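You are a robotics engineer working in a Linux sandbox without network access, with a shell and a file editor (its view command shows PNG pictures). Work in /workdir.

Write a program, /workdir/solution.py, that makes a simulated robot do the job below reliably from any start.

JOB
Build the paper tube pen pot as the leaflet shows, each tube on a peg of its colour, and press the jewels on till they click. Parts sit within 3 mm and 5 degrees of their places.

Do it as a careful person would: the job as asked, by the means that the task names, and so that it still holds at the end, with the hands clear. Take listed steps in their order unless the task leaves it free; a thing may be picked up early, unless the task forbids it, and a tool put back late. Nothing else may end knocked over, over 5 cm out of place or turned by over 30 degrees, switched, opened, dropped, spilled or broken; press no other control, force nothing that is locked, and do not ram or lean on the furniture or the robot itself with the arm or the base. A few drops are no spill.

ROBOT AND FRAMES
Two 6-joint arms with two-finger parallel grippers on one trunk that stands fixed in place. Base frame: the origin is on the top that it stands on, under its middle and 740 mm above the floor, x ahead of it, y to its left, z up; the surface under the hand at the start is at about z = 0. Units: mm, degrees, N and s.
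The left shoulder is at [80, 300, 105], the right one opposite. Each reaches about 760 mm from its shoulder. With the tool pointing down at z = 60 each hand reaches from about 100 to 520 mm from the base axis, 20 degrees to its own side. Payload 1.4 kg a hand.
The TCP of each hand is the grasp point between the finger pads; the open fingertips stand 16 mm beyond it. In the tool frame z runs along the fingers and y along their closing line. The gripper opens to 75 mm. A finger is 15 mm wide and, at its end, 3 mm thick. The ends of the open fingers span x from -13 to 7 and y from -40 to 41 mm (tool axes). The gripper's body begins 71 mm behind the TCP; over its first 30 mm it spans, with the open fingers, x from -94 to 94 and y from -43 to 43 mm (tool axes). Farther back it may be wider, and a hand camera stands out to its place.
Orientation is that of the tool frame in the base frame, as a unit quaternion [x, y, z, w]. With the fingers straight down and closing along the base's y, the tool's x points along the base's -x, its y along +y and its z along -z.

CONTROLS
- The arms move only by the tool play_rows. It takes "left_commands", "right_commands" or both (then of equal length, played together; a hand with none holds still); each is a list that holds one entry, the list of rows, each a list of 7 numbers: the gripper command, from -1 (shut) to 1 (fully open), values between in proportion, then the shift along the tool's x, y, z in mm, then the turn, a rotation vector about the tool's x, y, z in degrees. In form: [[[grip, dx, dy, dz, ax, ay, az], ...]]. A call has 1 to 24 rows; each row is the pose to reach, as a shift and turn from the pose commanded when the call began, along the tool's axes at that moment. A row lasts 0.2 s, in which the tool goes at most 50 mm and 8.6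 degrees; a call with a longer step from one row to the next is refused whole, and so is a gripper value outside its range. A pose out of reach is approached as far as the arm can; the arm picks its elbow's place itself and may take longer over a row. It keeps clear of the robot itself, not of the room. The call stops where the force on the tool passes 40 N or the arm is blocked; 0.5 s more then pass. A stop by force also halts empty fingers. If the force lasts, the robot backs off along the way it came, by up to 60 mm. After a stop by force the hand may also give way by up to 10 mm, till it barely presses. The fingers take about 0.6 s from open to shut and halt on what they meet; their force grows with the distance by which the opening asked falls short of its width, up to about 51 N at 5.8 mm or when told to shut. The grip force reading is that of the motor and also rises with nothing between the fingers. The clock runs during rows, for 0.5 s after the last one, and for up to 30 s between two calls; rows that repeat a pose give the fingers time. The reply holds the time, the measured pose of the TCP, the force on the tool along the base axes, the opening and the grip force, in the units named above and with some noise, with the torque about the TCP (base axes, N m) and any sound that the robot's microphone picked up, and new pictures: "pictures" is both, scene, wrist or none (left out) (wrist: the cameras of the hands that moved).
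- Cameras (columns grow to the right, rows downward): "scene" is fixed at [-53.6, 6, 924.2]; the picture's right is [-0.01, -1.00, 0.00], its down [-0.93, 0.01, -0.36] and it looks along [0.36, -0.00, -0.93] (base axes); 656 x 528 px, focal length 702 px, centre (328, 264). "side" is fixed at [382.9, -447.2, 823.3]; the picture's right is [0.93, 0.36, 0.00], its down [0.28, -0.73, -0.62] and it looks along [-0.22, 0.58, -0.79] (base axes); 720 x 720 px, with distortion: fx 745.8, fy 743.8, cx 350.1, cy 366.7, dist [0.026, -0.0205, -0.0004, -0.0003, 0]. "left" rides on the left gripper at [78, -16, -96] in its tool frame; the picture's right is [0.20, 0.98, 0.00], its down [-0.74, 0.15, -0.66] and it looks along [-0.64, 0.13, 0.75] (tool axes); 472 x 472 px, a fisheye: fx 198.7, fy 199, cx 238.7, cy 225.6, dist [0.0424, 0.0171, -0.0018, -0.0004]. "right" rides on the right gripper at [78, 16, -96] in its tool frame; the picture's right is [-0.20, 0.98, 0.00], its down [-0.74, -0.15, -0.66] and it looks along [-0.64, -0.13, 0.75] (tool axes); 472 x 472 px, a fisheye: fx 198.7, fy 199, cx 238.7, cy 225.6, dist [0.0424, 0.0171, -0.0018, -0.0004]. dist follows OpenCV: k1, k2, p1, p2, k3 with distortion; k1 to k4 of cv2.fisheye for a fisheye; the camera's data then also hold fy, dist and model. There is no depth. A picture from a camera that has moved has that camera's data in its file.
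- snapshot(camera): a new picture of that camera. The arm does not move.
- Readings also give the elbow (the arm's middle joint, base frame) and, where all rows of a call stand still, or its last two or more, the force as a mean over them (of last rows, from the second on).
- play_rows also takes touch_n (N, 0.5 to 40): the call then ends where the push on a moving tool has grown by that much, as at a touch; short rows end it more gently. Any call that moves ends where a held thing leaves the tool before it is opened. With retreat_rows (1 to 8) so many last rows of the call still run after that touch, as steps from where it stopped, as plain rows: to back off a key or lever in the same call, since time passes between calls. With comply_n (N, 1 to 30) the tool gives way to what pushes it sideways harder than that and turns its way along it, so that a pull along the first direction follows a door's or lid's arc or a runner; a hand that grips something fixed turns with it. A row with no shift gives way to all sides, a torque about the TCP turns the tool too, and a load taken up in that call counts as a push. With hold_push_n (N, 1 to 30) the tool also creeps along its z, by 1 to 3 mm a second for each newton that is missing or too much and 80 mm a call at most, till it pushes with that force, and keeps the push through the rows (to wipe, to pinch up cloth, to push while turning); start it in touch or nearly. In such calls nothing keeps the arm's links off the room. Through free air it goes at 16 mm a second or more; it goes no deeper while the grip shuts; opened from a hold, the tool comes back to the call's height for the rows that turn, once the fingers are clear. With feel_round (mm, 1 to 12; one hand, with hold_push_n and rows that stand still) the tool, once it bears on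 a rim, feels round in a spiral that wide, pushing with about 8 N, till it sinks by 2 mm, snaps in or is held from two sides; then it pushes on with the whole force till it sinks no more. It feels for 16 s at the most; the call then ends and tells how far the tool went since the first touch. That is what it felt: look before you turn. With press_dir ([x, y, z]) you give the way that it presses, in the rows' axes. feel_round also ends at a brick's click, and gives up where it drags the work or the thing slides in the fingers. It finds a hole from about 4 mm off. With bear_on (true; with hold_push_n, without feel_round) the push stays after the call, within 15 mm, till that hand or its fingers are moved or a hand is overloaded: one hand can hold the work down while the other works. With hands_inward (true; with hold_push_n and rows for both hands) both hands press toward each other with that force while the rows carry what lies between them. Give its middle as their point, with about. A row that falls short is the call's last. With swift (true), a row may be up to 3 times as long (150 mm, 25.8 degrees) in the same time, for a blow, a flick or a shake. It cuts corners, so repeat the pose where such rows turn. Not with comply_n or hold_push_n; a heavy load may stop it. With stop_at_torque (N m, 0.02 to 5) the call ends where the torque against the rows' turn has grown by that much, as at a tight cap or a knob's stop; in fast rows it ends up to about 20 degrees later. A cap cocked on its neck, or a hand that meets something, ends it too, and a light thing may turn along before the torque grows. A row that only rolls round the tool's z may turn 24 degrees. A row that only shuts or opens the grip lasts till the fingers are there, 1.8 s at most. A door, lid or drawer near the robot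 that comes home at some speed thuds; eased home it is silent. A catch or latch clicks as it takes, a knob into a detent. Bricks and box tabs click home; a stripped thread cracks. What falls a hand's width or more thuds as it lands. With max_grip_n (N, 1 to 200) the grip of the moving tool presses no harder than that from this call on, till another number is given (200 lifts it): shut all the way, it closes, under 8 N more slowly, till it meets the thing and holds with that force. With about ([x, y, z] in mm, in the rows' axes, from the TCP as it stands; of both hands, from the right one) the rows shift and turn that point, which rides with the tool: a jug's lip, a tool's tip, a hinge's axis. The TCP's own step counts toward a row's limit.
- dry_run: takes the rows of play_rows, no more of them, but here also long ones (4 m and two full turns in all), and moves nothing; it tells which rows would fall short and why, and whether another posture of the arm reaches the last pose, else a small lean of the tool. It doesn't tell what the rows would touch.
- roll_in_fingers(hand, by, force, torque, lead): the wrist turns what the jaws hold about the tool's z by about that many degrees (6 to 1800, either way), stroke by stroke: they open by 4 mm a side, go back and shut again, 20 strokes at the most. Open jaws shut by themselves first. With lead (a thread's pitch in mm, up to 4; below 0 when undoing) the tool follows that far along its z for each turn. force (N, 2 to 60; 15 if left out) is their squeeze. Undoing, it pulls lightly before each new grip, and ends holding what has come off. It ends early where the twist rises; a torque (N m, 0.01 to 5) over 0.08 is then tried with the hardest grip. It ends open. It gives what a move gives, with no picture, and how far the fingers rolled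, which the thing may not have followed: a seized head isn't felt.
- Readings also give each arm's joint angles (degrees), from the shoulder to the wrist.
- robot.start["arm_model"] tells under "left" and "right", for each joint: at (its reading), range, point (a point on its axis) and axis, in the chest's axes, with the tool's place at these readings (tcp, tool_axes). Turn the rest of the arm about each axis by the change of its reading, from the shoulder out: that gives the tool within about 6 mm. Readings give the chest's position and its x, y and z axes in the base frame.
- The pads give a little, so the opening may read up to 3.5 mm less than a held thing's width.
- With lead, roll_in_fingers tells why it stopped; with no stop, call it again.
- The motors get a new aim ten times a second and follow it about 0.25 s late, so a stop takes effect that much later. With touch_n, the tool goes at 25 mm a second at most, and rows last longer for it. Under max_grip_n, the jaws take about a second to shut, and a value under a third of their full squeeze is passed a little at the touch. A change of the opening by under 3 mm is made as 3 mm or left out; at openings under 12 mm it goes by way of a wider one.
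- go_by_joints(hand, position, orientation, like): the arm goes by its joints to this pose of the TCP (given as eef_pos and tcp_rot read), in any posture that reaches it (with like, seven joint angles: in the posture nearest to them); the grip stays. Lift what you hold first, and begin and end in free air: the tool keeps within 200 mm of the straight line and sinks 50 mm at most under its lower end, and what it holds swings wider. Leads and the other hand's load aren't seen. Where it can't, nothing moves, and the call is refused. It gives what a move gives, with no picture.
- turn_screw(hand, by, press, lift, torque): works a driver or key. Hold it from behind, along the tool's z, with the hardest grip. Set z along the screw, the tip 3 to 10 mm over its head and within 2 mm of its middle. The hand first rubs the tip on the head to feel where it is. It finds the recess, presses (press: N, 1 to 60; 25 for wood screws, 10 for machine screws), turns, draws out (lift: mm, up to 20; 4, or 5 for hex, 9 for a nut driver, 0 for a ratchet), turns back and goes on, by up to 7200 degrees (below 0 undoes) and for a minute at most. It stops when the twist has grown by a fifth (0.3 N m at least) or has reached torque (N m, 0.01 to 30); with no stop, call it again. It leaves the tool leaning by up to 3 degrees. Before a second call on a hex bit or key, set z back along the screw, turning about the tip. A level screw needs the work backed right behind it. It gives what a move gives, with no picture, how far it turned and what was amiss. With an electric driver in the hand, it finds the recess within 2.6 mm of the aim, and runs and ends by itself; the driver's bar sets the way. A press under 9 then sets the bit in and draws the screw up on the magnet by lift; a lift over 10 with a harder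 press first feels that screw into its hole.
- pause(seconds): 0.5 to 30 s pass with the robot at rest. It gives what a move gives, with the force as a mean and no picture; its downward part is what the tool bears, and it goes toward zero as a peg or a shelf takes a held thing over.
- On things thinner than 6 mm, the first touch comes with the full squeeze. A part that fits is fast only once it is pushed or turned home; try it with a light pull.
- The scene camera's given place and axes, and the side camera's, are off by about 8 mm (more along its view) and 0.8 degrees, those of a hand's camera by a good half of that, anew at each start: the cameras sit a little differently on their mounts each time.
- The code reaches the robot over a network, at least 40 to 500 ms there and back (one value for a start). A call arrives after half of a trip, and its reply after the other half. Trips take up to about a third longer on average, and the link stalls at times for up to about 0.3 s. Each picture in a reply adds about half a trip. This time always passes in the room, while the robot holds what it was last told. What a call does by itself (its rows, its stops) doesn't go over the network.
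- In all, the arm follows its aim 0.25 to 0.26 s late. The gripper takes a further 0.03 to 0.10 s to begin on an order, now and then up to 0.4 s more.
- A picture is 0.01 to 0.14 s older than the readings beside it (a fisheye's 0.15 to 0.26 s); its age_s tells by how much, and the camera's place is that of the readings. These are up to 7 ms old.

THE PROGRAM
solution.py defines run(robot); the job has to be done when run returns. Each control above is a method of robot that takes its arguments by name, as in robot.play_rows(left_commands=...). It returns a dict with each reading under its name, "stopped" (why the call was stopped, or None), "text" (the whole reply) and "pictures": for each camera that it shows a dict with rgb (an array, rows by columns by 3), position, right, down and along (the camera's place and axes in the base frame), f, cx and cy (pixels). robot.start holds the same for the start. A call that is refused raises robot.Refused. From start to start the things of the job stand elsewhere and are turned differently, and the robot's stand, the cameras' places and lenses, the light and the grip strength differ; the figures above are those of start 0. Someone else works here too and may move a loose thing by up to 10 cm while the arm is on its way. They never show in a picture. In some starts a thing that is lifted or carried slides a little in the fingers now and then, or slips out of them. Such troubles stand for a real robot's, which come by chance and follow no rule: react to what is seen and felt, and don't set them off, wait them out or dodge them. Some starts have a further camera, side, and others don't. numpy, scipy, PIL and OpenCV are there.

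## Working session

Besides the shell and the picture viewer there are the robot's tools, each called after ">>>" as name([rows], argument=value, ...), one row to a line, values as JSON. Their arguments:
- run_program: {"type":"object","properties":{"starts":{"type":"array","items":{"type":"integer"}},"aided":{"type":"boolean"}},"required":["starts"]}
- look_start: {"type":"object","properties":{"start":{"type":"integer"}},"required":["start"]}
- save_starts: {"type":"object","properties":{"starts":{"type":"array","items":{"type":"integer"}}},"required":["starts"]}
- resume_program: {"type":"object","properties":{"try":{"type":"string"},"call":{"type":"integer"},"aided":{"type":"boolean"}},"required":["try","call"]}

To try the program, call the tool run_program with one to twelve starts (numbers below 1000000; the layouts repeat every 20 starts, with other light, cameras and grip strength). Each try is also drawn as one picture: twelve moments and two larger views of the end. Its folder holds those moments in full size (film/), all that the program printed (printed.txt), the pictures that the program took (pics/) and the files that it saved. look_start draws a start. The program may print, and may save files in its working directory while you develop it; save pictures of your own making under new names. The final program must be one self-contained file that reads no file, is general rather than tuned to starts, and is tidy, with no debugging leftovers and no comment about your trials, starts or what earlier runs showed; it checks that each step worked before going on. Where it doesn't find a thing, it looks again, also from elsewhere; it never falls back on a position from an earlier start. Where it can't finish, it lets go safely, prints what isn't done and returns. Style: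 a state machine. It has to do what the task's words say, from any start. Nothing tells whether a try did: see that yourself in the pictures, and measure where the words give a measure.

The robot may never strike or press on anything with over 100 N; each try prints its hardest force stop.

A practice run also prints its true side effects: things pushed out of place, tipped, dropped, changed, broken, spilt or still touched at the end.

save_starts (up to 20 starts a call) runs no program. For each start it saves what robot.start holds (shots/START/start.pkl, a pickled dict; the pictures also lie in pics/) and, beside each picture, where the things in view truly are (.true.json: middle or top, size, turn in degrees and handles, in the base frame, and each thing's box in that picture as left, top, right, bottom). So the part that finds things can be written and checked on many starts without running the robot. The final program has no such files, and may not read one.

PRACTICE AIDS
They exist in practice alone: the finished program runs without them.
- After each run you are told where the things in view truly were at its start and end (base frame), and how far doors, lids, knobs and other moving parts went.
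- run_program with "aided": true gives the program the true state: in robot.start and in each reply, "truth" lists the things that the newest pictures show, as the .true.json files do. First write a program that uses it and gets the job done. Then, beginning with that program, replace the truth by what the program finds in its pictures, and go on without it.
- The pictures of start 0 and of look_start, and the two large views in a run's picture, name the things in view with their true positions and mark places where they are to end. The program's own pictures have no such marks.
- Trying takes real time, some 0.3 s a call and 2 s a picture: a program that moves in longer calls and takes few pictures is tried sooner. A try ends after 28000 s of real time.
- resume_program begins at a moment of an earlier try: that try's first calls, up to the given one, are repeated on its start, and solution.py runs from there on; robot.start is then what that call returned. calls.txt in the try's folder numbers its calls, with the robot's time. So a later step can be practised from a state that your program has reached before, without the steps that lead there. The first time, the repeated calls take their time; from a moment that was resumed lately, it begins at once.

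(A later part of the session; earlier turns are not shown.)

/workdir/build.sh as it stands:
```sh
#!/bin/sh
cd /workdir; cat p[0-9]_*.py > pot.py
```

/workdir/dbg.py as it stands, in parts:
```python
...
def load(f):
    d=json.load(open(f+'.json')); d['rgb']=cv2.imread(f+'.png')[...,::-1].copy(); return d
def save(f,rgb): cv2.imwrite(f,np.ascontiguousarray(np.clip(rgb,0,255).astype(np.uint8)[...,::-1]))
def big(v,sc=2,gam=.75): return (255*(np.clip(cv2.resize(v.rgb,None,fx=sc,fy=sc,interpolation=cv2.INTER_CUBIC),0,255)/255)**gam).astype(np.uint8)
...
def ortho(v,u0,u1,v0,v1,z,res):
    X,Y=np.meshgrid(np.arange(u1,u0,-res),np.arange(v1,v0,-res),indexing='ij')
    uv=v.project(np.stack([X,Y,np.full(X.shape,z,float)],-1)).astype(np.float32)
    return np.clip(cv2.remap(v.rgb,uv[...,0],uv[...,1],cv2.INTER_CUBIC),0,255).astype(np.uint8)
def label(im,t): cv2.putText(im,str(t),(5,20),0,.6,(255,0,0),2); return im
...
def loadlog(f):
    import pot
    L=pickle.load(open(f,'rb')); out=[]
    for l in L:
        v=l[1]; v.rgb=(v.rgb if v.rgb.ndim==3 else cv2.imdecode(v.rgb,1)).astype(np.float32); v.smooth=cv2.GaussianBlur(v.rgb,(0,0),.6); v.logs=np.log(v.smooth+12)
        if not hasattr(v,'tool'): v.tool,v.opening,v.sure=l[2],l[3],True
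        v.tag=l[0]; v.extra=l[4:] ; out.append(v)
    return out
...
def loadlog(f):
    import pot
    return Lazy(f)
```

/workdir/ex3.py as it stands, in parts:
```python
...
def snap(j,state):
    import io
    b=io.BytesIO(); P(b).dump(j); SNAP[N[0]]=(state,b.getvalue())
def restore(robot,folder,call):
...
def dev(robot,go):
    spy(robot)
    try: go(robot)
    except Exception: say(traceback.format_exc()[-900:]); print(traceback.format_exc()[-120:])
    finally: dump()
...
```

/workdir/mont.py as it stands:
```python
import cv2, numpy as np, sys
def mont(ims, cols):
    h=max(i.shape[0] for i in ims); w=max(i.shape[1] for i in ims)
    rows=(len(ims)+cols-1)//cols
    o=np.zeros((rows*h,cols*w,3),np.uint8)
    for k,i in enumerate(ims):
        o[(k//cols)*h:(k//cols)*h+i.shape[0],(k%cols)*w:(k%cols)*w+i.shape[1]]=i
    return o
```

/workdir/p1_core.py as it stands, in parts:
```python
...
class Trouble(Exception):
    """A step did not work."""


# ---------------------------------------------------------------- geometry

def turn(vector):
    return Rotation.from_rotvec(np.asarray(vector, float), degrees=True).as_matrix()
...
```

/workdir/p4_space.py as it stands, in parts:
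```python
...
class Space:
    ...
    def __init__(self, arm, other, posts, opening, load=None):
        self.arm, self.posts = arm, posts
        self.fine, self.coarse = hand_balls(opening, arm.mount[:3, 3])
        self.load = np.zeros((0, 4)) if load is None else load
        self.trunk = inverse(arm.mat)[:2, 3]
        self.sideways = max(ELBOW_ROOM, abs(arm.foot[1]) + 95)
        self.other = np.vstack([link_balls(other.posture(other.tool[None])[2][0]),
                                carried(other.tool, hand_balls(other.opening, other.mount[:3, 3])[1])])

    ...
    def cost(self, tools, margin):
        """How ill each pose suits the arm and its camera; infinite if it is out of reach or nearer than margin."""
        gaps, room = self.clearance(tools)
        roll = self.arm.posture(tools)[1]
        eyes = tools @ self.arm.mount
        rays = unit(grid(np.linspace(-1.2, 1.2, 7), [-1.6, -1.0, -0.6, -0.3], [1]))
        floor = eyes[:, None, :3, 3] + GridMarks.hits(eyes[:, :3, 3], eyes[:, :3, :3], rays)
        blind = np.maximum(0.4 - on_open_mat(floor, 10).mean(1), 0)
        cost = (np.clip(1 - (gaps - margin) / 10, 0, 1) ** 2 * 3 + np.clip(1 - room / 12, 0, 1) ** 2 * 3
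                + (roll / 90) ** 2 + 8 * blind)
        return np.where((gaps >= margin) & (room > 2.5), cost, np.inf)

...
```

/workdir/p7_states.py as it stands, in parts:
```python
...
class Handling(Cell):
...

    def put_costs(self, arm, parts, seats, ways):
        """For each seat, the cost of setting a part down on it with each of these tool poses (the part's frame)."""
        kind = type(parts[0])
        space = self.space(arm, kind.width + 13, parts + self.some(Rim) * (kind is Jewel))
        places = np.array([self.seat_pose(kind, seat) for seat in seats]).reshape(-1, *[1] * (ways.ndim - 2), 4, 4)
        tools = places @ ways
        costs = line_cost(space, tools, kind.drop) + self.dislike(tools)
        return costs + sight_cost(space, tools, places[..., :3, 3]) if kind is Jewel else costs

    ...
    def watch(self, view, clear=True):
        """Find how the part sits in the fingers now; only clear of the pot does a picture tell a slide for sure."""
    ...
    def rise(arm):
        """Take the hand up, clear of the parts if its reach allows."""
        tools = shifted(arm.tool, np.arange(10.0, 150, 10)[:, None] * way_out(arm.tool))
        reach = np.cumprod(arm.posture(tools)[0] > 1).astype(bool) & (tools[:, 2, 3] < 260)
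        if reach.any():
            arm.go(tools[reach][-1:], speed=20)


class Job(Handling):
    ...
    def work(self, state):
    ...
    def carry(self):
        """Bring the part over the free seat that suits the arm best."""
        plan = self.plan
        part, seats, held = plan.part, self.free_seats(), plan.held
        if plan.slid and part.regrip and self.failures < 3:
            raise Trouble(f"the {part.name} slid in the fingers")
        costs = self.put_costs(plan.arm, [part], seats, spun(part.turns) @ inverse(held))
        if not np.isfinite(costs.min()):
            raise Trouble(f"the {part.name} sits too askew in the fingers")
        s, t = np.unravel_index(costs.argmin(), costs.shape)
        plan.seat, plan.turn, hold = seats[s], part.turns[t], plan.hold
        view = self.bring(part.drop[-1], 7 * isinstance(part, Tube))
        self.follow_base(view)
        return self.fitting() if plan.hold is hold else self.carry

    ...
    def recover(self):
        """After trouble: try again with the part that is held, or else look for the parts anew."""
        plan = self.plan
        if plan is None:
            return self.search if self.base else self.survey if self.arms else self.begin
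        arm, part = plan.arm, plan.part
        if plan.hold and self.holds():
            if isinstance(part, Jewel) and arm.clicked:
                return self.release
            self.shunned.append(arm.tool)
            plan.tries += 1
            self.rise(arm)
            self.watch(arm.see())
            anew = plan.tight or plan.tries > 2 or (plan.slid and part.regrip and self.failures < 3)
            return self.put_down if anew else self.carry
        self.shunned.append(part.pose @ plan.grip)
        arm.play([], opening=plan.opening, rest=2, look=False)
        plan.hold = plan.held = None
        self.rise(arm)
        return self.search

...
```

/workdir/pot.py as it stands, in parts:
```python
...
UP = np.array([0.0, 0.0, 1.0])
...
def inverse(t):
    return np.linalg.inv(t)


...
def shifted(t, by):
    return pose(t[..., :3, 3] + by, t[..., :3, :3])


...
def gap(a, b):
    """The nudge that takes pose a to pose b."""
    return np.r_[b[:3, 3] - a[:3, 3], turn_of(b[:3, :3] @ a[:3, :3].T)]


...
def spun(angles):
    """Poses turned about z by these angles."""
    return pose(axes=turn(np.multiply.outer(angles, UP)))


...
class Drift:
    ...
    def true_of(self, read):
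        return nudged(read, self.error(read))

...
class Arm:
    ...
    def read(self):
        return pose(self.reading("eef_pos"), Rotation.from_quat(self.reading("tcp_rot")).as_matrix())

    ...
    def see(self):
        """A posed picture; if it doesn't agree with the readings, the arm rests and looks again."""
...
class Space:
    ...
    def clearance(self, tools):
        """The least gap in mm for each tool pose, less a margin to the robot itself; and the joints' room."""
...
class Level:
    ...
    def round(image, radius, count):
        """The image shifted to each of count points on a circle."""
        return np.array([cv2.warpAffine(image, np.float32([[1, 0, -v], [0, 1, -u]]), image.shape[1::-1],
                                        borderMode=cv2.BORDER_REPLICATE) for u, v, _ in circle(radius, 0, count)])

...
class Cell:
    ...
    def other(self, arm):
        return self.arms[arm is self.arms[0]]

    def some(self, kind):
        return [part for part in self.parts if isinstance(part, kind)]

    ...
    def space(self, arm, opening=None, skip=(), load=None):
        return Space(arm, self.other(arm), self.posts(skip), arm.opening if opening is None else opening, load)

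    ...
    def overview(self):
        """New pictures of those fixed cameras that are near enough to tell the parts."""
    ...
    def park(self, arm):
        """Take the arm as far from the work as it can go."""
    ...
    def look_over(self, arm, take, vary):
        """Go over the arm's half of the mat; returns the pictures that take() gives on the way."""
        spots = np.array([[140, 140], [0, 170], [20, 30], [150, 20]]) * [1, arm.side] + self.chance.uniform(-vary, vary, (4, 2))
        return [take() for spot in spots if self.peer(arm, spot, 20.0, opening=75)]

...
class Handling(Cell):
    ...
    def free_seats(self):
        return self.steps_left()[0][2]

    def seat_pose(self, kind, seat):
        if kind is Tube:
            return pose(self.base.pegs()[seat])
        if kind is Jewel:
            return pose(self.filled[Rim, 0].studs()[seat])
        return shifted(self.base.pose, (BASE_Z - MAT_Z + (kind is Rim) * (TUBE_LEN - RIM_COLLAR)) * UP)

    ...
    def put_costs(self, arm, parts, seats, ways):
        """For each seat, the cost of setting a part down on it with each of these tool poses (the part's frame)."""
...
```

```bash
cd /workdir; tail -62 runs/028_start148/out.txt | cut -c1-190
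```

```text
405s #144     watch v137 d=[ 0. -0. -0.  0. -0.  0.] gain=0.00 op=18.9 off=[ 4.5 -0.4 49.1] tilt=0.4 F=[0.0, -0.6, -0.1]
407s #145     watch v138 d=[-0.  0. -0. -0.  0. -0.] gain=0.00 op=18.9 off=[ 0.7  0.3 41.2] tilt=0.1 F=[0.1, -0.5, -0.3]
409s #146     watch v139 d=[ 0. -0. -0.  0. -0.  0.] gain=0.00 op=18.9 off=[-0.1 -0.4 20.4] tilt=0.2 F=[0.5, -0.7, 0.0]
414s #148   placed v140 [-0.8 -0.2 -0.4  0.  -0.3  0. ] 0.94 True
422s #150 CHOOSE left purple tube at [-39.7 168.5] cost 5.6 rel 26 pitch 22
435s #155     watch v145 d=[ 0.5  0.1 -0.2 -0.1  0.4  0. ] gain=0.00 op=18.9 off=[  0.3  -0.1 101.7] tilt=0.5 F=[0.5, -0.3, -0.4]
435s #155 TROUBLE in carry Trouble('the tube sits too askew in the fingers') v145
437s #156     watch v146 d=[-0.5 -0.1  0.2  0.1 -0.4 -0. ] gain=0.00 op=18.9 off=[  1.4   0.1 111.5] tilt=0.0 F=[0.1, 0.0, -1.1]
437s #156 STATE recover -> carry
437s #156 TROUBLE in carry Trouble('the tube sits too askew in the fingers') v146
437s #157     watch v147 d=[ 0. -0.  0.  0. -0. -0.] gain=0.00 op=18.9 off=[  1.3   0.1 111.5] tilt=0.0 F=[0.1, 0.0, -1.1]
437s #157 STATE recover -> carry
437s #157 TROUBLE in carry Trouble('the tube sits too askew in the fingers') v147
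437s #158     watch v148 d=[-0.  0. -0.  0.  0.  0.] gain=0.00 op=18.9 off=[  1.4   0.2 111.7] tilt=0.1 F=[0.1, 0.0, -1.1]
437s #158 STATE recover -> put_down
440s #159     watch v149 d=[ 0.5 -0.  -0.3 -0.   0.5  0. ] gain=0.00 op=18.9 off=[ -2.   -0.  102.8] tilt=0.7 F=[0.2, 0.4, 0.3]
444s #160     watch v150 d=[-0.5  0.   0.3  0.  -0.5 -0. ] gain=0.00 op=18.9 off=[ 1.4  0.3 39.3] tilt=0.6 F=[-0.2, -1.0, 0.4]
448s #161    TEXT ["stopped in row 12 (left hand): the force on the tool changed by as much as was asked; the commanded pose now lies on the row's line, as far along as t"] [-0.7, 0.2, 0.2]
448s #161     watch v151 d=[ 1.1 -0.1 -0.6  0.   0.8 -0. ] gain=0.00 op=18.9 off=[0.  0.5 0. ] tilt=0.4 F=[-0.7, 0.2, 0.2]
452s #163 STATE put_down -> choose
456s #164 CHOOSE left purple tube at [-39.2 167.9] cost 5.7 rel 26 pitch 22
468s #169     watch v156 d=[ 0. -0.  0.  0.  0. -0.] gain=0.00 op=18.6 off=[  0.6  -1.1 102. ] tilt=0.1 F=[0.5, -0.4, -0.3]
468s #169 TROUBLE in carry Trouble('the tube sits too askew in the fingers') v156
470s #170     watch v157 d=[-0.  0.  0.  0.  0.  0.] gain=0.00 op=18.6 off=[  0.9  -1.1 111.8] tilt=0.0 F=[-0.3, 0.6, -0.1]
470s #170 STATE recover -> carry
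470s #170 TROUBLE in carry Trouble('the tube sits too askew in the fingers') v157
470s #171     watch v158 d=[ 0.  0. -0. -0. -0. -0.] gain=0.00 op=18.6 off=[  1.   -1.  111.9] tilt=0.1 F=[-0.3, 0.6, -0.1]
470s #171 STATE recover -> carry
470s #171 TROUBLE in carry Trouble('the tube sits too askew in the fingers') v158
470s #172     watch v159 d=[-0.  0.  0.  0.  0.  0.] gain=0.00 op=18.6 off=[  1.   -1.1 111.9] tilt=0.1 F=[-0.3, 0.6, -0.1]
470s #172 STATE recover -> put_down
474s #173     watch v160 d=[ 0. -0. -0.  0. -0. -0.] gain=0.00 op=18.6 off=[ -0.7   0.4 102.3] tilt=0.2 F=[-0.4, 0.1, 0.4]
478s #174     watch v161 d=[-0.  0.  0. -0. -0.  0.] gain=0.00 op=18.6 off=[-0.4  0.9 39.7] tilt=0.3 F=[0.0, 1.1, -0.1]
482s #175    TEXT ["stopped in row 12 (left hand): the force on the tool changed by as much as was asked; the commanded pose now lies on the row's line, as far along as t"] [0.1, 0.4, 0.5]
482s #175     watch v162 d=[ 0.4 -0.2 -0.3  0.1  0.3 -0. ] gain=0.00 op=18.6 off=[-0.6 -0.2  0.2] tilt=0.5 F=[0.1, 0.4, 0.5]
486s #177 STATE put_down -> choose
489s #178 CHOOSE left purple tube at [-39.  168.5] cost 5.8 rel 26 pitch 22
502s #183     watch v167 d=[-0.  0. -0.  0. -0.  0.] gain=0.00 op=18.7 off=[  0.2   0.1 101.3] tilt=0.2 F=[-0.1, -0.3, -1.2]
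502s #183 TROUBLE in carry Trouble('the tube sits too askew in the fingers') v167
503s #184     watch v168 d=[ 0. -0.  0.  0.  0.  0.] gain=0.00 op=18.7 off=[  0.6  -0.9 111.7] tilt=0.2 F=[-0.9, 0.2, -1.0]
503s #184 STATE recover -> carry
503s #184 TROUBLE in carry Trouble('the tube sits too askew in the fingers') v168
503s #185     watch v169 d=[-0.  0.  0. -0.  0. -0.] gain=0.00 op=18.7 off=[  0.6  -0.9 111.8] tilt=0.2 F=[-0.9, 0.2, -1.0]
503s #185 STATE recover -> carry
503s #185 TROUBLE in carry Trouble('the tube sits too askew in the fingers') v169
503s #186     watch v170 d=[0. 0. 0. 0. 0. 0.] gain=0.00 op=18.7 off=[  0.6  -0.9 111.8] tilt=0.2 F=[-0.9, 0.2, -1.0]
503s #186 STATE recover -> put_down
507s #187     watch v171 d=[ 0. -0.  0. -0. -0.  0.] gain=0.00 op=18.7 off=[  0.7   0.7 102.4] tilt=0.4 F=[-0.7, 0.2, 0.4]
511s #188     watch v172 d=[ 0.  0.  0.  0.  0. -0.] gain=0.00 op=18.7 off=[ 0.3 -0.1 39.5] tilt=0.4 F=[0.3, 0.0, 1.0]
515s #189    TEXT ["stopped in row 12 (left hand): the force on the tool changed by as much as was asked; the commanded pose now lies on the row's line, as far along as t"] [-1.0, -0.4, 0.9]
515s #189     watch v173 d=[ 1.  -0.  -0.6  0.1  0.7 -0. ] gain=0.00 op=18.7 off=[ 0.2 -0.7  0. ] tilt=0.4 F=[-1.0, -0.4, 0.9]
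519s #191 STATE put_down -> choose
522s #192 CHOOSE left purple tube at [-39.4 169.5] cost 5.8 rel 26 pitch 22
535s #197     watch v178 d=[ 0.  0. -0. -0.  0.  0.] gain=0.00 op=18.9 off=[  0.4   0.5 100.9] tilt=0.1 F=[-1.1, 0.6, 0.0]
535s #197 TROUBLE in carry Trouble('the tube sits too askew in the fingers') v178
537s #198 STATE give_up -> put_down
539s #199     watch v179 d=[-0.  0.  0. -0. -0. -0.] gain=0.00 op=18.9 off=[ -0.1   0.  102.2] tilt=0.2 F=[0.5, -0.1, -0.2]
543s #200     watch v180 d=[ 0. -0. -0.  0.  0.  0.] gain=0.00 op=18.9 off=[-0.3  0.4 39.8] tilt=0.2 F=[-0.7, 0.7, -0.4]
546s #201    TEXT ["stopped in row 12 (left hand): the force on the tool changed by as much as was asked; the commanded pose now lies on the row's line, as far along as t"] [-0.2, 0.6, 0.5]
546s #201     watch v181 d=[ 1.3  0.2 -0.7 -0.1  0.9  0. ] gain=0.00 op=18.9 off=[ 0.4 -0.8  0.1] tilt=0.6 F=[-0.2, 0.6, 0.5]
551s #203 STATE put_down -> finish
554s #204 cpu 47
```

```bash
cd /workdir && for s in 140 141 142 143 144 145 146 147 149 150 151; do echo "== $s"; grep -E "TROUBLE|STATE|grid lost|thud|search" runs/028_start$s/out.txt | cut -c1-150; grep SLID runs/028_start$s/out.txt | head -1 | cut -c1-150; grep crown runs/028_start$s/out.txt | tail -1; done
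```

```text
== 140
690s #294       crown v271 [-0.2  0.5  0.  -0.   0.   0. ] miss 0.5
== 141
738s #282       crown v258 [ 0.  -0.   0.  -0.  -0.   0.2] miss 0.1
== 142
691s #291       crown v270 [-0.4  0.3  0.  -0.   0.  -0.1] miss 0.6
== 143
289s #119 TROUBLE in grasp Trouble('the tube left the fingers') v114
292s #121 STATE recover -> search
320s #131 search [('r', None), ('j', None), ('j', None), ('j', None), ('j', None), ('d', None)] 12 v122
398s #152 TROUBLE in carry Trouble('the left arm was stopped on its way: stopped in row 9 (left hand): the held thing left the tool; the commanded pos
401s #154 STATE recover -> search
427s #164 search [('r', None), ('j', None), ('j', None), ('j', None), ('j', None), ('d', None)] 12 v148
784s #325       crown v288 [ 0.4 -0.5  0.  -0.  -0.   0.4] miss 0.9
== 144
574s #212 TROUBLE in approach Trouble("the jewel isn't where it was") v199
578s #214 STATE recover -> search
613s #225 search [('d', None), ('r', None), ('j', None), ('j', None), ('j', None), ('j', None)] 12 v208
849s #330       crown v301 [-0.6 -0.8  0.  -0.   0.   0.2] miss 1.1
== 145
446s #187 TROUBLE in grasp Trouble('the rim left the fingers') v177
449s #189 STATE recover -> search
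482s #200 search [('r', None), ('j', None), ('j', None), ('j', None), ('j', None), ('d', None)] 12 v186
788s #335 STATE put_down -> choose
825s #353       crown v320 [ 0.1 -0.4  0.   0.  -0.   0.8] miss 1.0
== 146
439s #191 TROUBLE in approach Trouble("the rim isn't where it was") v180
442s #193 STATE recover -> search
474s #204 search [('j', None), ('j', None), ('j', None), ('j', None), ('d', None), ('r', None)] 12 v189
654s #296 TROUBLE in press_on Trouble("the jewel doesn't click on") v279
656s #297 STATE recover -> carry
681s #310    grid lost 290
740s #340    grid lost 316
744s #342    grid lost 318
753s #347    grid lost 323
827s #389       crown v359 [-0.  -0.6  0.   0.   0.  -0.2] miss 0.7
== 147
412s #198 TROUBLE in approach Trouble("the rim isn't where it was") v184
415s #200 STATE recover -> search
456s #213 search [('j', None), ('j', None), ('j', None), ('j', None), ('d', None), ('r', None)] 12 v193
727s #357       crown v321 [-0.1 -0.3  0.   0.  -0.  -0.1] miss 0.3
== 149
403s #177     watch v167 d=[ 0.9 -0.2  2.8 -0.2 -2.7 -0.6] gain=0.34 SLID op=25.1 off=[ 0.2 -0.2 32.2] tilt=2.4 F=[-0.1, 0.0, -1.0]
610s #284       crown v260 [ 0.2 -0.3  0.  -0.  -0.   0.3] miss 0.6
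== 150
460s #185    TEXT ['heard: thud', 'stopped in row 9 (left hand): the held thing left the tool; the commanded pose is now the measured one'] [0.7, 0.5,
460s #185 TROUBLE in grasp Trouble('the rim left the fingers') v175
464s #187 STATE recover -> search
496s #198 search [('r', None), ('j', None), ('j', None), ('j', None), ('j', None), ('d', None)] 12 v184
771s #306 TROUBLE in approach Trouble("the jewel isn't where it was") v280
775s #308 STATE recover -> search
811s #319 search [('r', None), ('j', None), ('j', None), ('j', None), ('d', None), ('j', None)] 12 v289
546s #205     watch v191 d=[ 0.9  0.2 -0.2  2.4 -0.5 -0.5] gain=0.09 SLID op=25.8 off=[-0.6  0.6 35.1] tilt=2.3 F=[0.5, -0.2, -0.9]
889s #357       crown v323 [ 0.1  0.5  0.  -0.  -0.  -0.5] miss 0.9
== 151
128s #48 TROUBLE in slip_on Trouble('the tube seems to have slid in the fingers') v49
130s #49 STATE recover -> carry
723s #328 STATE put_down -> choose
130s #49     watch v50 d=[ 0.4  0.   3.4  0.1 -0.8 -0. ] gain=0.14 SLID op=18.1 off=[  0.1   4.5 138.5] tilt=1.2 F=[0.7, 1.2, -1.3]
782s #362       crown v334 [-0.2  0.6  0.   0.  -0.   0.2] miss 0.7
```

```bash
cd /workdir && cat t20.py fake.py | head -120; cat > t39.py <<'E'
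from ex3 import *
import ex3
class R:
    start={}
j,state=restore(R(),'028_start148',155)
print(state)
p=j.plan; part=p.part; arm=p.arm
seats=j.free_seats(); print(seats,[j.seat_pose(Tube,s)[:3,3] for s in seats], 'foot',arm.foot)
print('held vs grip',gap(inverse(p.grip),p.held))
for name,held in (('ideal',inverse(p.grip)),('real',p.held)):
    ways=spun(part.turns)@inverse(held)
    sp=j.space(arm,part.width+13,[part])
    print(name,j.put_costs(arm,[part],seats,ways))
    for h in part.drop:
        t=shifted(j.seat_pose(Tube,seats[0])@ways,h*UP)
        g,r=sp.clearance(t); print(h,'gap',g); print('  room',r)
E
python t39.py
```

```text
# whole-job planner test with a kinematic stand-in and no perception
import sys,time,os,types,pot
from fake import *
np.set_printoptions(precision=0,suppress=True)
Fake.Refused=type('Refused',(Exception,),{})
def world(s):
    f=f'/workdir/v/world{s}.pkl'
    if os.path.exists(f): return pickle.load(open(f,'rb'))
    T=truth(s); v=View(start(s)['pictures']['scene']); m,e=find_mat(v); v=v.at(e)
    card=[t for t in T if t['name']=='pot divider'][0]
    # shift the mat so that the true divider stands at (120, 0)
    m=shifted(m,(np.array(card['centre'])-apply(m,[120,0,0]))*[1,1,0])
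    P=[]
    for t in T:
        c=apply(inverse(m),t['centre']); at=pose([c[0],c[1],MAT_Z]); n=t['name']
        if 'tube' in n: P.append(Tube(at,n.split()[0]))
        if 'rim' in n: P.append(Rim(at@spun(t['yaw']-np.degrees(np.arctan2(m[1,0],m[0,0])))))
        if 'divider' in n: P.append(Divider(at))
        if 'jewel' in n: P.append(Jewel(at))
    V=[v]
    if 'side' in start(s)['pictures']:
        w=View(start(s)['pictures']['side']); x=find_mat(w)
        if x: V.append(w.at(x[1]))
    for sp,q in spot_jewels(V):
        J=[p for p in P if p.name=='jewel']
        if len(J)<4 and all(length((sp-p.spot)[:2])>20 for p in J): P.append(Jewel(pose([*sp[:2],MAT_Z])))
    pickle.dump((m,P),open(f,'wb')); return m,P
_w={s:world(s) for s in map(int,sys.argv[1:])}
Arm.see=lambda self,view=None: types.SimpleNamespace(tool=self.tool,eye=(self.tool@self.mount)[:3,3])
Arm.picture=lambda self: None
Arm.posed=lambda self,view,wide: Arm.see(self)
Arm.calibrate=lambda self,v: True
pot.rate=lambda *a: 1.; pot.refit=lambda *a: 1.
pot.Hold=lambda part,view,posts: types.SimpleNamespace(pose=inverse(view.tool)@part.pose)
class FJ(Job):
    def overview(s): return []
    def identify(s,v): s.parts=s.world
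    def resight(s,*a): pass
    def holds(s): return s.plan.arm.shut
    def watch(s,view,clear=True): s.plan.part.pose=view.tool@s.plan.held
    def follow_rim(s,v): pass
    def follow_base(s,v): pass
    def follow_crown(s,v): return None,0
    def find_placed(s,v): s.plan.part.pose=s.target(); return 1.,True
    def press(s,arm): arm.clicked=True
    def recover(s): s.log.append(f'!!{s.trouble}'); return super().recover()
    def release(s):
        p=s.plan; s.log.append(f'{p.arm.name[0]}{p.part.name[0]}{p.cost:.0f}{'' if p.lift==p.part.lift else 'SHORT'}/{np.degrees(np.arccos(-p.grip[2,2])):.0f}'); return super().release()
    def put_down(s):
        p=s.plan; a=p.part.spot[:2]; r=super().put_down(); s.log.append(f'ASIDE({p.arm.name[0]} {p.cost:.1f} {turn_of(p.grip[:3,:3]@DOWN)} pitch{np.degrees(np.arccos(-p.grip[2,2])):.0f} {p.home[:2,3]})'); return r
    def report(s): s.log.append('DONE' if not s.steps_left() else f'LEFT {s.trouble}')
def fb(v):
    b=Base(pose([0,0,MAT_Z])); b.peg_colours=[dict(p='purple',b='black',g='gold')[c] for c in 'pbggbppbggbp']; return b
pot.find_base=fb
for s,(m,P) in _w.items():
    R=Fake(s); j=FJ(R); j.world=P; j.log=[]; t=time.time(); j.arms=[Arm(R,n,m) for n in('left','right')]
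    j.work(j.survey); print(s,len(P),' '.join(j.log),'rows',R.rows,'cpu',round(time.time()-t),flush=True)
    if j.steps_left() and os.environ.get('DBG'):
        parts=[p for p in j.some(Jewel) if not p.placed]; seats=j.free_seats(); kind=Jewel; ways=spun(kind.turns)[:,None]@kind.grips
        print('  all',[p.spot[:2] for p in j.some(Jewel)] if 0 else '', 'left',[p.spot for p in parts],seats)
        for arm in j.arms:
            if not parts: continue
            takes=np.array([line_cost(j.space(arm,kind.opening,[p]),p.pose@ways,kind.lift) for p in parts])
            print('  ',arm.name,'foot',arm.foot[:2],'take',takes.min((0,1)).round(1).tolist(),'put',[j.put_costs(arm,parts,[s],ways).min((0,1)).round(1).tolist() for s in range(4)])
# kinematic stand-in for planning tests
from pot import *; from dbg import *
class Fake:
    def __init__(s,k): s.start=start(k); s.state=dict(s.start); s.rows=0
    def play_rows(s,**k):
        for n in ('left','right'):
            if n+'_commands' in k:
                r=k[n+'_commands'][0][-1]; s.rows+=len(k[n+'_commands'][0])
                t=pose(s.state[n+'_eef_pos'],Rotation.from_quat(s.state[n+'_tcp_rot']).as_matrix())@pose(r[1:4],turn(r[4:]))
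                s.state[n+'_eef_pos']=t[:3,3]; s.state[n+'_tcp_rot']=Rotation.from_matrix(t[:3,:3]).as_quat(); s.state[n+'_opening']=(r[0]+1)*37.5
        return dict(s.state,pictures={},stopped=None)
import os
def mats():
    if not os.path.exists('/workdir/mats.pkl'): pickle.dump([find_mat(View(start(s)['pictures']['scene'])) for s in range(20)],open('/workdir/mats.pkl','wb'))
    return pickle.load(open('/workdir/mats.pkl','rb'))
recover
[5] [array([-41.4,  10.3,  22. ])] foot [-180.3  156.8   63.9]
held vs grip [-0.4  1.3 -0.5 -0.4  0.1  0.5]
ideal [[inf inf inf inf inf inf inf inf inf inf inf inf inf inf inf inf inf 3.4 3.  3.2 3.5 inf inf inf]]
20 gap [  2.2   2.2   4.4   8.5 -99.  -99.  -99.  -99.  -99.  -99.  -99.  -99.    4.3   6.    7.7   8.8   4.8   2.7   2.7   2.7   2.7   2.4   2.2   2.2]
  room [ 10.3   5.2   0.5  -6.4 -20.4 -33.7 -46.5 -59.  -52.4 -39.6 -26.4 -12.4  -0.1   4.6   9.7  14.8  19.2  22.7  25.   25.8  25.1  23.   19.6  15.3]
45 gap [ 27.2  27.2  27.4  28.4 -99.  -99.  -99.  -99.  -99.  -99.  -99.  -99.   27.8  29.   30.4  28.9  28.   27.7  27.7  27.7  27.7  27.2  27.2  27.2]
  room [  4.8  -0.3  -5.1  -9.2 -20.3 -33.6 -46.4 -59.  -52.5 -39.7 -26.4 -12.4  -5.7  -0.9   4.2   9.3  13.8  17.4  19.6  20.5  19.8  17.7  14.3   9.8]
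100 gap [ 35. -99. -99. -99. -99. -99. -99. -99. -99. -99. -99. -99. -99. -99.  35.  35.  35.  35.  35.  35.  35.  35.  35.  35.]
  room [ -7.2 -12.5 -17.4 -21.7 -25.1 -33.5 -46.3 -58.8 -52.6 -39.8 -26.6 -22.3 -18.1 -13.2  -7.9  -2.7   2.1   5.8   8.1   9.    8.3   6.1   2.6  -2. ]
real [[inf inf inf inf inf inf inf inf inf inf inf inf inf inf inf inf inf inf inf inf inf inf inf inf]]
20 gap [  1.7   1.7   4.2   8.6 -99.  -99.  -99.  -99.  -99.  -99.  -99.  -99.    3.9   5.6   7.2   7.9   3.8   1.9   1.9   1.9   1.9   2.1   1.7   1.7]
  room [ 10.7   5.6   0.8  -7.3 -21.3 -34.6 -47.3 -59.8 -51.7 -39.  -25.8 -12.   -0.3   4.4   9.5  14.6  19.1  22.7  25.   25.9  25.4  23.3  20.   15.7]
45 gap [ 26.7  26.7  27.   28.  -99.  -99.  -99.  -99.  -99.  -99.  -99.  -99.   27.1  28.5  29.4  28.   27.1  26.9  26.9  26.9  26.9  26.7  26.7  26.7]
  room [  5.2   0.1  -4.8  -9.  -21.2 -34.5 -47.3 -59.8 -51.7 -39.1 -25.9 -12.   -5.9  -1.2   3.9   9.1  13.7  17.3  19.7  20.7  20.1  18.   14.7  10.3]
100 gap [ 35. -99. -99. -99. -99. -99. -99. -99. -99. -99. -99. -99. -99. -99.  35.  35.  35.  35.  35.  35.  35.  35.  35.  35.]
  room [ -6.7 -12.1 -17.1 -21.4 -24.9 -34.4 -47.1 -59.6 -51.9 -39.2 -26.  -22.5 -18.4 -13.5  -8.2  -2.9   1.9   5.7   8.2   9.2   8.6   6.5   3.   -1.5]
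```

```bash
cd /workdir && cat > t40.py <<'E'
import pickle,glob,numpy as np
np.set_printoptions(suppress=True,precision=0,linewidth=200)
for f in sorted(glob.glob('runs/0[12]*/moves.pkl')):
    M=pickle.load(open(f,'rb'))
    for i,(n,st,arm,k,r) in enumerate(M):
        if r.get('stopped') and 'left the tool' in r['stopped']:
            g=max(j for j in range(i) if M[j][3].get('max_grip_n'))
            r0=M[g][4]
            print(f.split('/')[1],n,st,arm,'squeeze',M[g][3]['max_grip_n'],'dt',round(r['time_s']-r0['time_s'],1),'moved',np.array(r[arm+'_eef_pos'])-r0[arm+'_eef_pos'],r['stopped'][:18],'of',len(k[arm+'_commands'][0]),r.get('heard'))
E
python t40.py; grep -B8 -A3 "TROUBLE in carry" runs/028_start143/out.txt | cut -c1-200; grep -B3 -A8 "TROUBLE in grasp" runs/028_start143/out.txt | cut -c1-200
```

```text
018_start73 279 carry left squeeze 45.0 dt 4.8 moved [-155.  -44.  140.] stopped in row 6 ( of 11 thud
019_start67 234 grasp right squeeze 45.0 dt 1.7 moved [ 1. -1. 86.] stopped in row 6 ( of 9 None
019_start68 152 carry left squeeze 12.0 dt 4.8 moved [ 74. 113. 113.] stopped in row 8 ( of 11 thud
025_start117 250 grasp left squeeze 45.0 dt 3.1 moved [  0.   2. 133.] stopped in row 10  of 10 None
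028_start143 119 grasp left squeeze 12.0 dt 2.0 moved [ 2. -0. 77.] stopped in row 6 ( of 8 None
028_start143 152 carry left squeeze 12.0 dt 4.8 moved [  36. -103.  110.] stopped in row 9 ( of 18 None
028_start145 187 grasp left squeeze 40.0 dt 1.8 moved [ 0.  2. 64.] stopped in row 5 ( of 9 None
028_start150 185 grasp left squeeze 40.0 dt 2.7 moved [  1.   1. 128.] stopped in row 9 ( of 9 thud
372s #141     watch v131 d=[-0. -0.  0.  0. -0. -0.] gain=0.00 op=18.6 off=[ -8.2  -2.  100.5] tilt=0.5 F=[0.8, 0.0, 0.4]
375s #142     watch v132 d=[-0.1 -0.1  0.   0.1 -0.1 -0. ] gain=0.00 op=18.6 off=[-6.6 -1.2 49. ] tilt=0.3 F=[0.5, -0.7, -0.2]
376s #143     watch v133 d=[ 0.  -0.2 -0.1  0.   0.  -0. ] gain=0.00 op=18.6 off=[ 0.1 -0.8 42. ] tilt=0.1 F=[-0.1, -0.2, -0.6]
379s #144     watch v134 d=[-0.1  0.   0.  -0.1 -0.1  0. ] gain=0.00 op=18.6 off=[ 0.4 -0.6 20.2] tilt=0.2 F=[0.0, -0.4, -1.0]
382s #146   placed v135 [-0.1 -0.2  1.4 -0.  -0.2 -0. ] 0.9 True
382s #146 CHOOSE left purple tube at [ 15.8 221.9] cost 0.3 rel 16 pitch 22
395s #151     watch v140 d=[ 0.6 -0.2 -0.   0.1  0.3 -0. ] gain=0.00 op=18.4 off=[ -0.7  -0.7 102.1] tilt=0.3 F=[0.5, 0.2, -0.7]
398s #152    TEXT ['stopped in row 9 (left hand): the held thing left the tool; the commanded pose is now the measured one'] [0.7, -0.2, 0.9]
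398s #152 TROUBLE in carry Trouble('the left arm was stopped on its way: stopped in row 9 (left hand): the held thing left the tool; the commanded pose is now the measured one') v140
401s #154 STATE recover -> search
427s #164 search [('r', None), ('j', None), ('j', None), ('j', None), ('j', None), ('d', None)] 12 v148
427s #164 CHOOSE left purple tube at [ 45.  155.5] cost 0.3 rel 1 pitch 22
277s #114   placed v109 [-0.   0.   0.4 -0.  -0.1 -0. ] 0.94 True
277s #114 CHOOSE left purple tube at [ 15.2 221.5] cost 0.3 rel 16 pitch 22
289s #119    TEXT ['stopped in row 6 (left hand): the held thing left the tool; the commanded pose is now the measured one'] [-1.3, 0.0, 0.3]
289s #119 TROUBLE in grasp Trouble('the tube left the fingers') v114
292s #121 STATE recover -> search
320s #131 search [('r', None), ('j', None), ('j', None), ('j', None), ('j', None), ('d', None)] 12 v122
320s #131 CHOOSE left purple tube at [  15.2 -220.9] cost 0.6 rel 13 pitch 30
368s #139     watch v129 d=[ 0.8  0.3 -0.1 -0.1  0.5  0.1] gain=0.00 op=18.6 off=[ -0.9   1.2 101.3] tilt=0.5 F=[0.1, 1.3, -0.6]
371s #140     watch v130 d=[ 0.9 -0.1 -0.1  0.   0.3 -0. ] gain=0.00 op=18.6 off=[ -7.3  -1.9 100.4] tilt=0.4 F=[-0.2, -1.0, 1.0]
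371s #140   carry seat 6 turn 0.0
372s #141     watch v131 d=[-0. -0.  0.  0. -0. -0.] gain=0.00 op=18.6 off=[ -8.2  -2.  100.5] tilt=0.5 F=[0.8, 0.0, 0.4]
375s #142     watch v132 d=[-0.1 -0.1  0.   0.1 -0.1 -0. ] gain=0.00 op=18.6 off=[-6.6 -1.2 49. ] tilt=0.3 F=[0.5, -0.7, -0.2]
```

```bash
cd /workdir && mkdir -p bak && cp p[0-9]_*.py bak/ && python - <<'E'
import re
def sub(f,a,b,n=1):
    s=open(f).read(); assert s.count(a)==n,(f,a,s.count(a)); open(f,'w').write(s.replace(a,b))
sub('p1_core.py','''    """A step did not work."""
''','''    """A step did not work."""


class BadGrip(Trouble):
    """The held part has to be set down and taken anew."""
''')
sub('p4_space.py','''        self.arm, self.posts = arm, posts
''','''        self.arm, self.posts, self.leeway = arm, posts, 0.0
''')
sub('p4_space.py','''        return np.where((gaps >= margin) & (room > 2.5), cost, np.inf)''',
'''        return np.where(np.minimum(gaps - margin, room - 2.5) >= -self.leeway, cost, np.inf)''')
sub('p7_states.py','''    def put_costs(self, arm, parts, seats, ways):''','''    def put_costs(self, arm, parts, seats, ways, leeway=0.0):''')
sub('p7_states.py','''        space = self.space(arm, kind.width + 13, parts + self.some(Rim) * (kind is Jewel))
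''','''        space = self.space(arm, kind.width + 13, parts + self.some(Rim) * (kind is Jewel))
        space.leeway = leeway
''')
sub('p7_states.py','''        if plan.slid and part.regrip and self.failures < 3:
            raise Trouble(f"the {part.name} slid in the fingers")
        costs = self.put_costs(plan.arm, [part], seats, spun(part.turns) @ inverse(held))
        if not np.isfinite(costs.min()):
            raise Trouble(f"the {part.name} sits too askew in the fingers")
''','''        if plan.slid and part.regrip and self.failures < 3:
            raise BadGrip(f"the {part.name} slid in the fingers")
        for leeway in (0.0, 1.0, 2.0):
            costs = self.put_costs(plan.arm, [part], seats, spun(part.turns) @ inverse(held), leeway)
            if np.isfinite(costs.min()):
                break
        else:
            self.shunned.append(plan.home @ plan.grip)
            raise BadGrip(f"the {part.name} sits too askew in the fingers")
''')
sub('p7_states.py','''            self.shunned.append(arm.tool)
            plan.tries += 1
            self.rise(arm)
            self.watch(arm.see())
            anew = plan.tight or plan.tries > 2 or (plan.slid and part.regrip and self.failures < 3)
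            return self.put_down if anew else self.carry
''','''            if not isinstance(self.trouble, BadGrip):
                self.shunned.append(arm.tool)
            plan.tries += 1
            self.rise(arm)
            self.watch(arm.see())
            return self.put_down if isinstance(self.trouble, BadGrip) or plan.tight or plan.tries > 2 else self.carry
''')
E
./build.sh; cat > solution.py <<'E'
import sys
sys.path.insert(0,'/workdir')
from ex3 import *
def go(robot):
    j,state=restore(robot,'027_start69',sorted(pickle.load(open('/workdir/runs/027_start69/snap.pkl','rb')))[-1])
    for a in j.arms: a.reply=robot.start; a.tool=inverse(a.mat)@a.drift.true_of(a.read); a.grip=0.2
    j.plan=None
    views=[]
    for k in range(2):
        for arm in j.arms:
            j.park(j.other(arm))
            views+=j.look_over(arm,arm.see,30.0)
            j.park(arm)
        j.overview()
    snap(j,'end')
def run(robot):
    dev(robot,go)
E
tail -3 runs/027_start69/calls.txt | cut -c1-200
```

```text
116 278.0 s play_rows
117 282.9 s play_rows
118 283.1 s snapshot
```

>>> resume_program(try="027_start69", call=118)

```text
start 69: the program ran to its end; ended at 350 s after 22 calls; force stops 0; side effects: none; picture: runs/029_start69/film.png
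truly, at the start (base frame, mm): gold paper tube middle [304.0, 165.0, 53.0], turned -90.0 degrees; black paper tube middle [249.0, 112.0, 53.0], turned -90.0 degrees; purple paper tube middle [249.0, -171.0, 53.0], turned -90.0 degrees; purple paper tube middle [304.0, 218.0, 53.0], turned -90.0 degrees; black paper tube middle [304.0, -171.0, 53.0], turned -90.0 degrees; gold paper tube middle [249.0, 218.0, 53.0], turned -90.0 degrees; gold paper tube middle [249.0, -118.0, 53.0], turned -90.0 degrees; black paper tube middle [249.0, -224.0, 53.0], turned -90.0 degrees; purple paper tube middle [304.0, -224.0, 53.0], turned -90.0 degrees; purple paper tube middle [249.0, 165.0, 53.0], turned -90.0 degrees; black paper tube middle [304.0, 112.0, 53.0], turned -90.0 degrees; gold paper tube middle [304.0, -118.0, 53.0], turned -90.0 degrees; glitter rim middle [404.0, 211.0, 20.0], turned -84.0 degrees; pot divider middle [409.0, -3.0, 68.0], turned -90.0 degrees; red jewel middle [444.0, 20.0, 16.0], turned -26.0 degrees; red jewel middle [383.0, 107.0, 16.0], turned 96.0 degrees
truly, at the end (base frame, mm): gold paper tube middle [326.0, 171.0, 26.0], turned 151.0 degrees; black paper tube middle [306.0, 7.0, 67.0], turned -118.0 degrees; purple paper tube middle [249.0, -171.0, 53.0], turned -90.0 degrees; purple paper tube middle [304.0, 218.0, 53.0], turned -90.0 degrees; black paper tube middle [376.0, -144.0, 17.0], turned -111.0 degrees; gold paper tube middle [283.0, 143.0, 53.0], turned -95.0 degrees; gold paper tube middle [260.0, -109.0, 58.0], turned -80.0 degrees; black paper tube middle [266.0, -215.0, 17.0], turned -134.0 degrees; purple paper tube middle [324.0, -181.0, 53.0], turned -78.0 degrees; purple paper tube middle [236.0, 78.0, 17.0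], turned 131.0 degrees; black paper tube middle [326.0, 7.0, 67.0], turned -89.0 degrees; gold paper tube middle [304.0, -118.0, 53.0], turned -88.0 degrees; glitter rim middle [404.0, 211.0, 20.0], turned -84.0 degrees; pot divider middle [409.0, -3.0, 68.0], turned -90.0 degrees; red jewel middle [444.0, 20.0, 16.0], turned -26.0 degrees; red jewel middle [383.0, 107.0, 16.0], turned 96.0 degrees
```

```bash
cd /workdir && cat > t41.py <<'E'
from dbg import *
from pot import *
L=loadlog('runs/029_start69/log.pkl'); print(len(L),[(L[i].tag,L[i].sure) for i in range(len(L))])
ims=[label(big(L[i],1,.7),i) for i in range(8)]
ims=[im[:330] for im in ims]
sc=[i for i in range(len(L)) if L[i].tag=='scene'][0]
o=(255*(ortho(L[sc],-100,240,-270,270,17,0.6)/255.)**.7).astype(np.uint8)
top=np.vstack([np.hstack(ims[:3]),np.hstack(ims[3:6])])
o=np.pad(o,((0,0),(0,top.shape[1]-o.shape[1]),(0,0)))
save('v/a.png',np.vstack([top,o]))
E
python t41.py
```

```text
18 [('', True), ('', True), ('', True), ('', True), ('', True), ('', True), ('', True), ('', True), ('scene', True), ('', True), ('', True), ('', True), ('', True), ('', True), ('', True), ('', True), ('', True), ('scene', True)]
```

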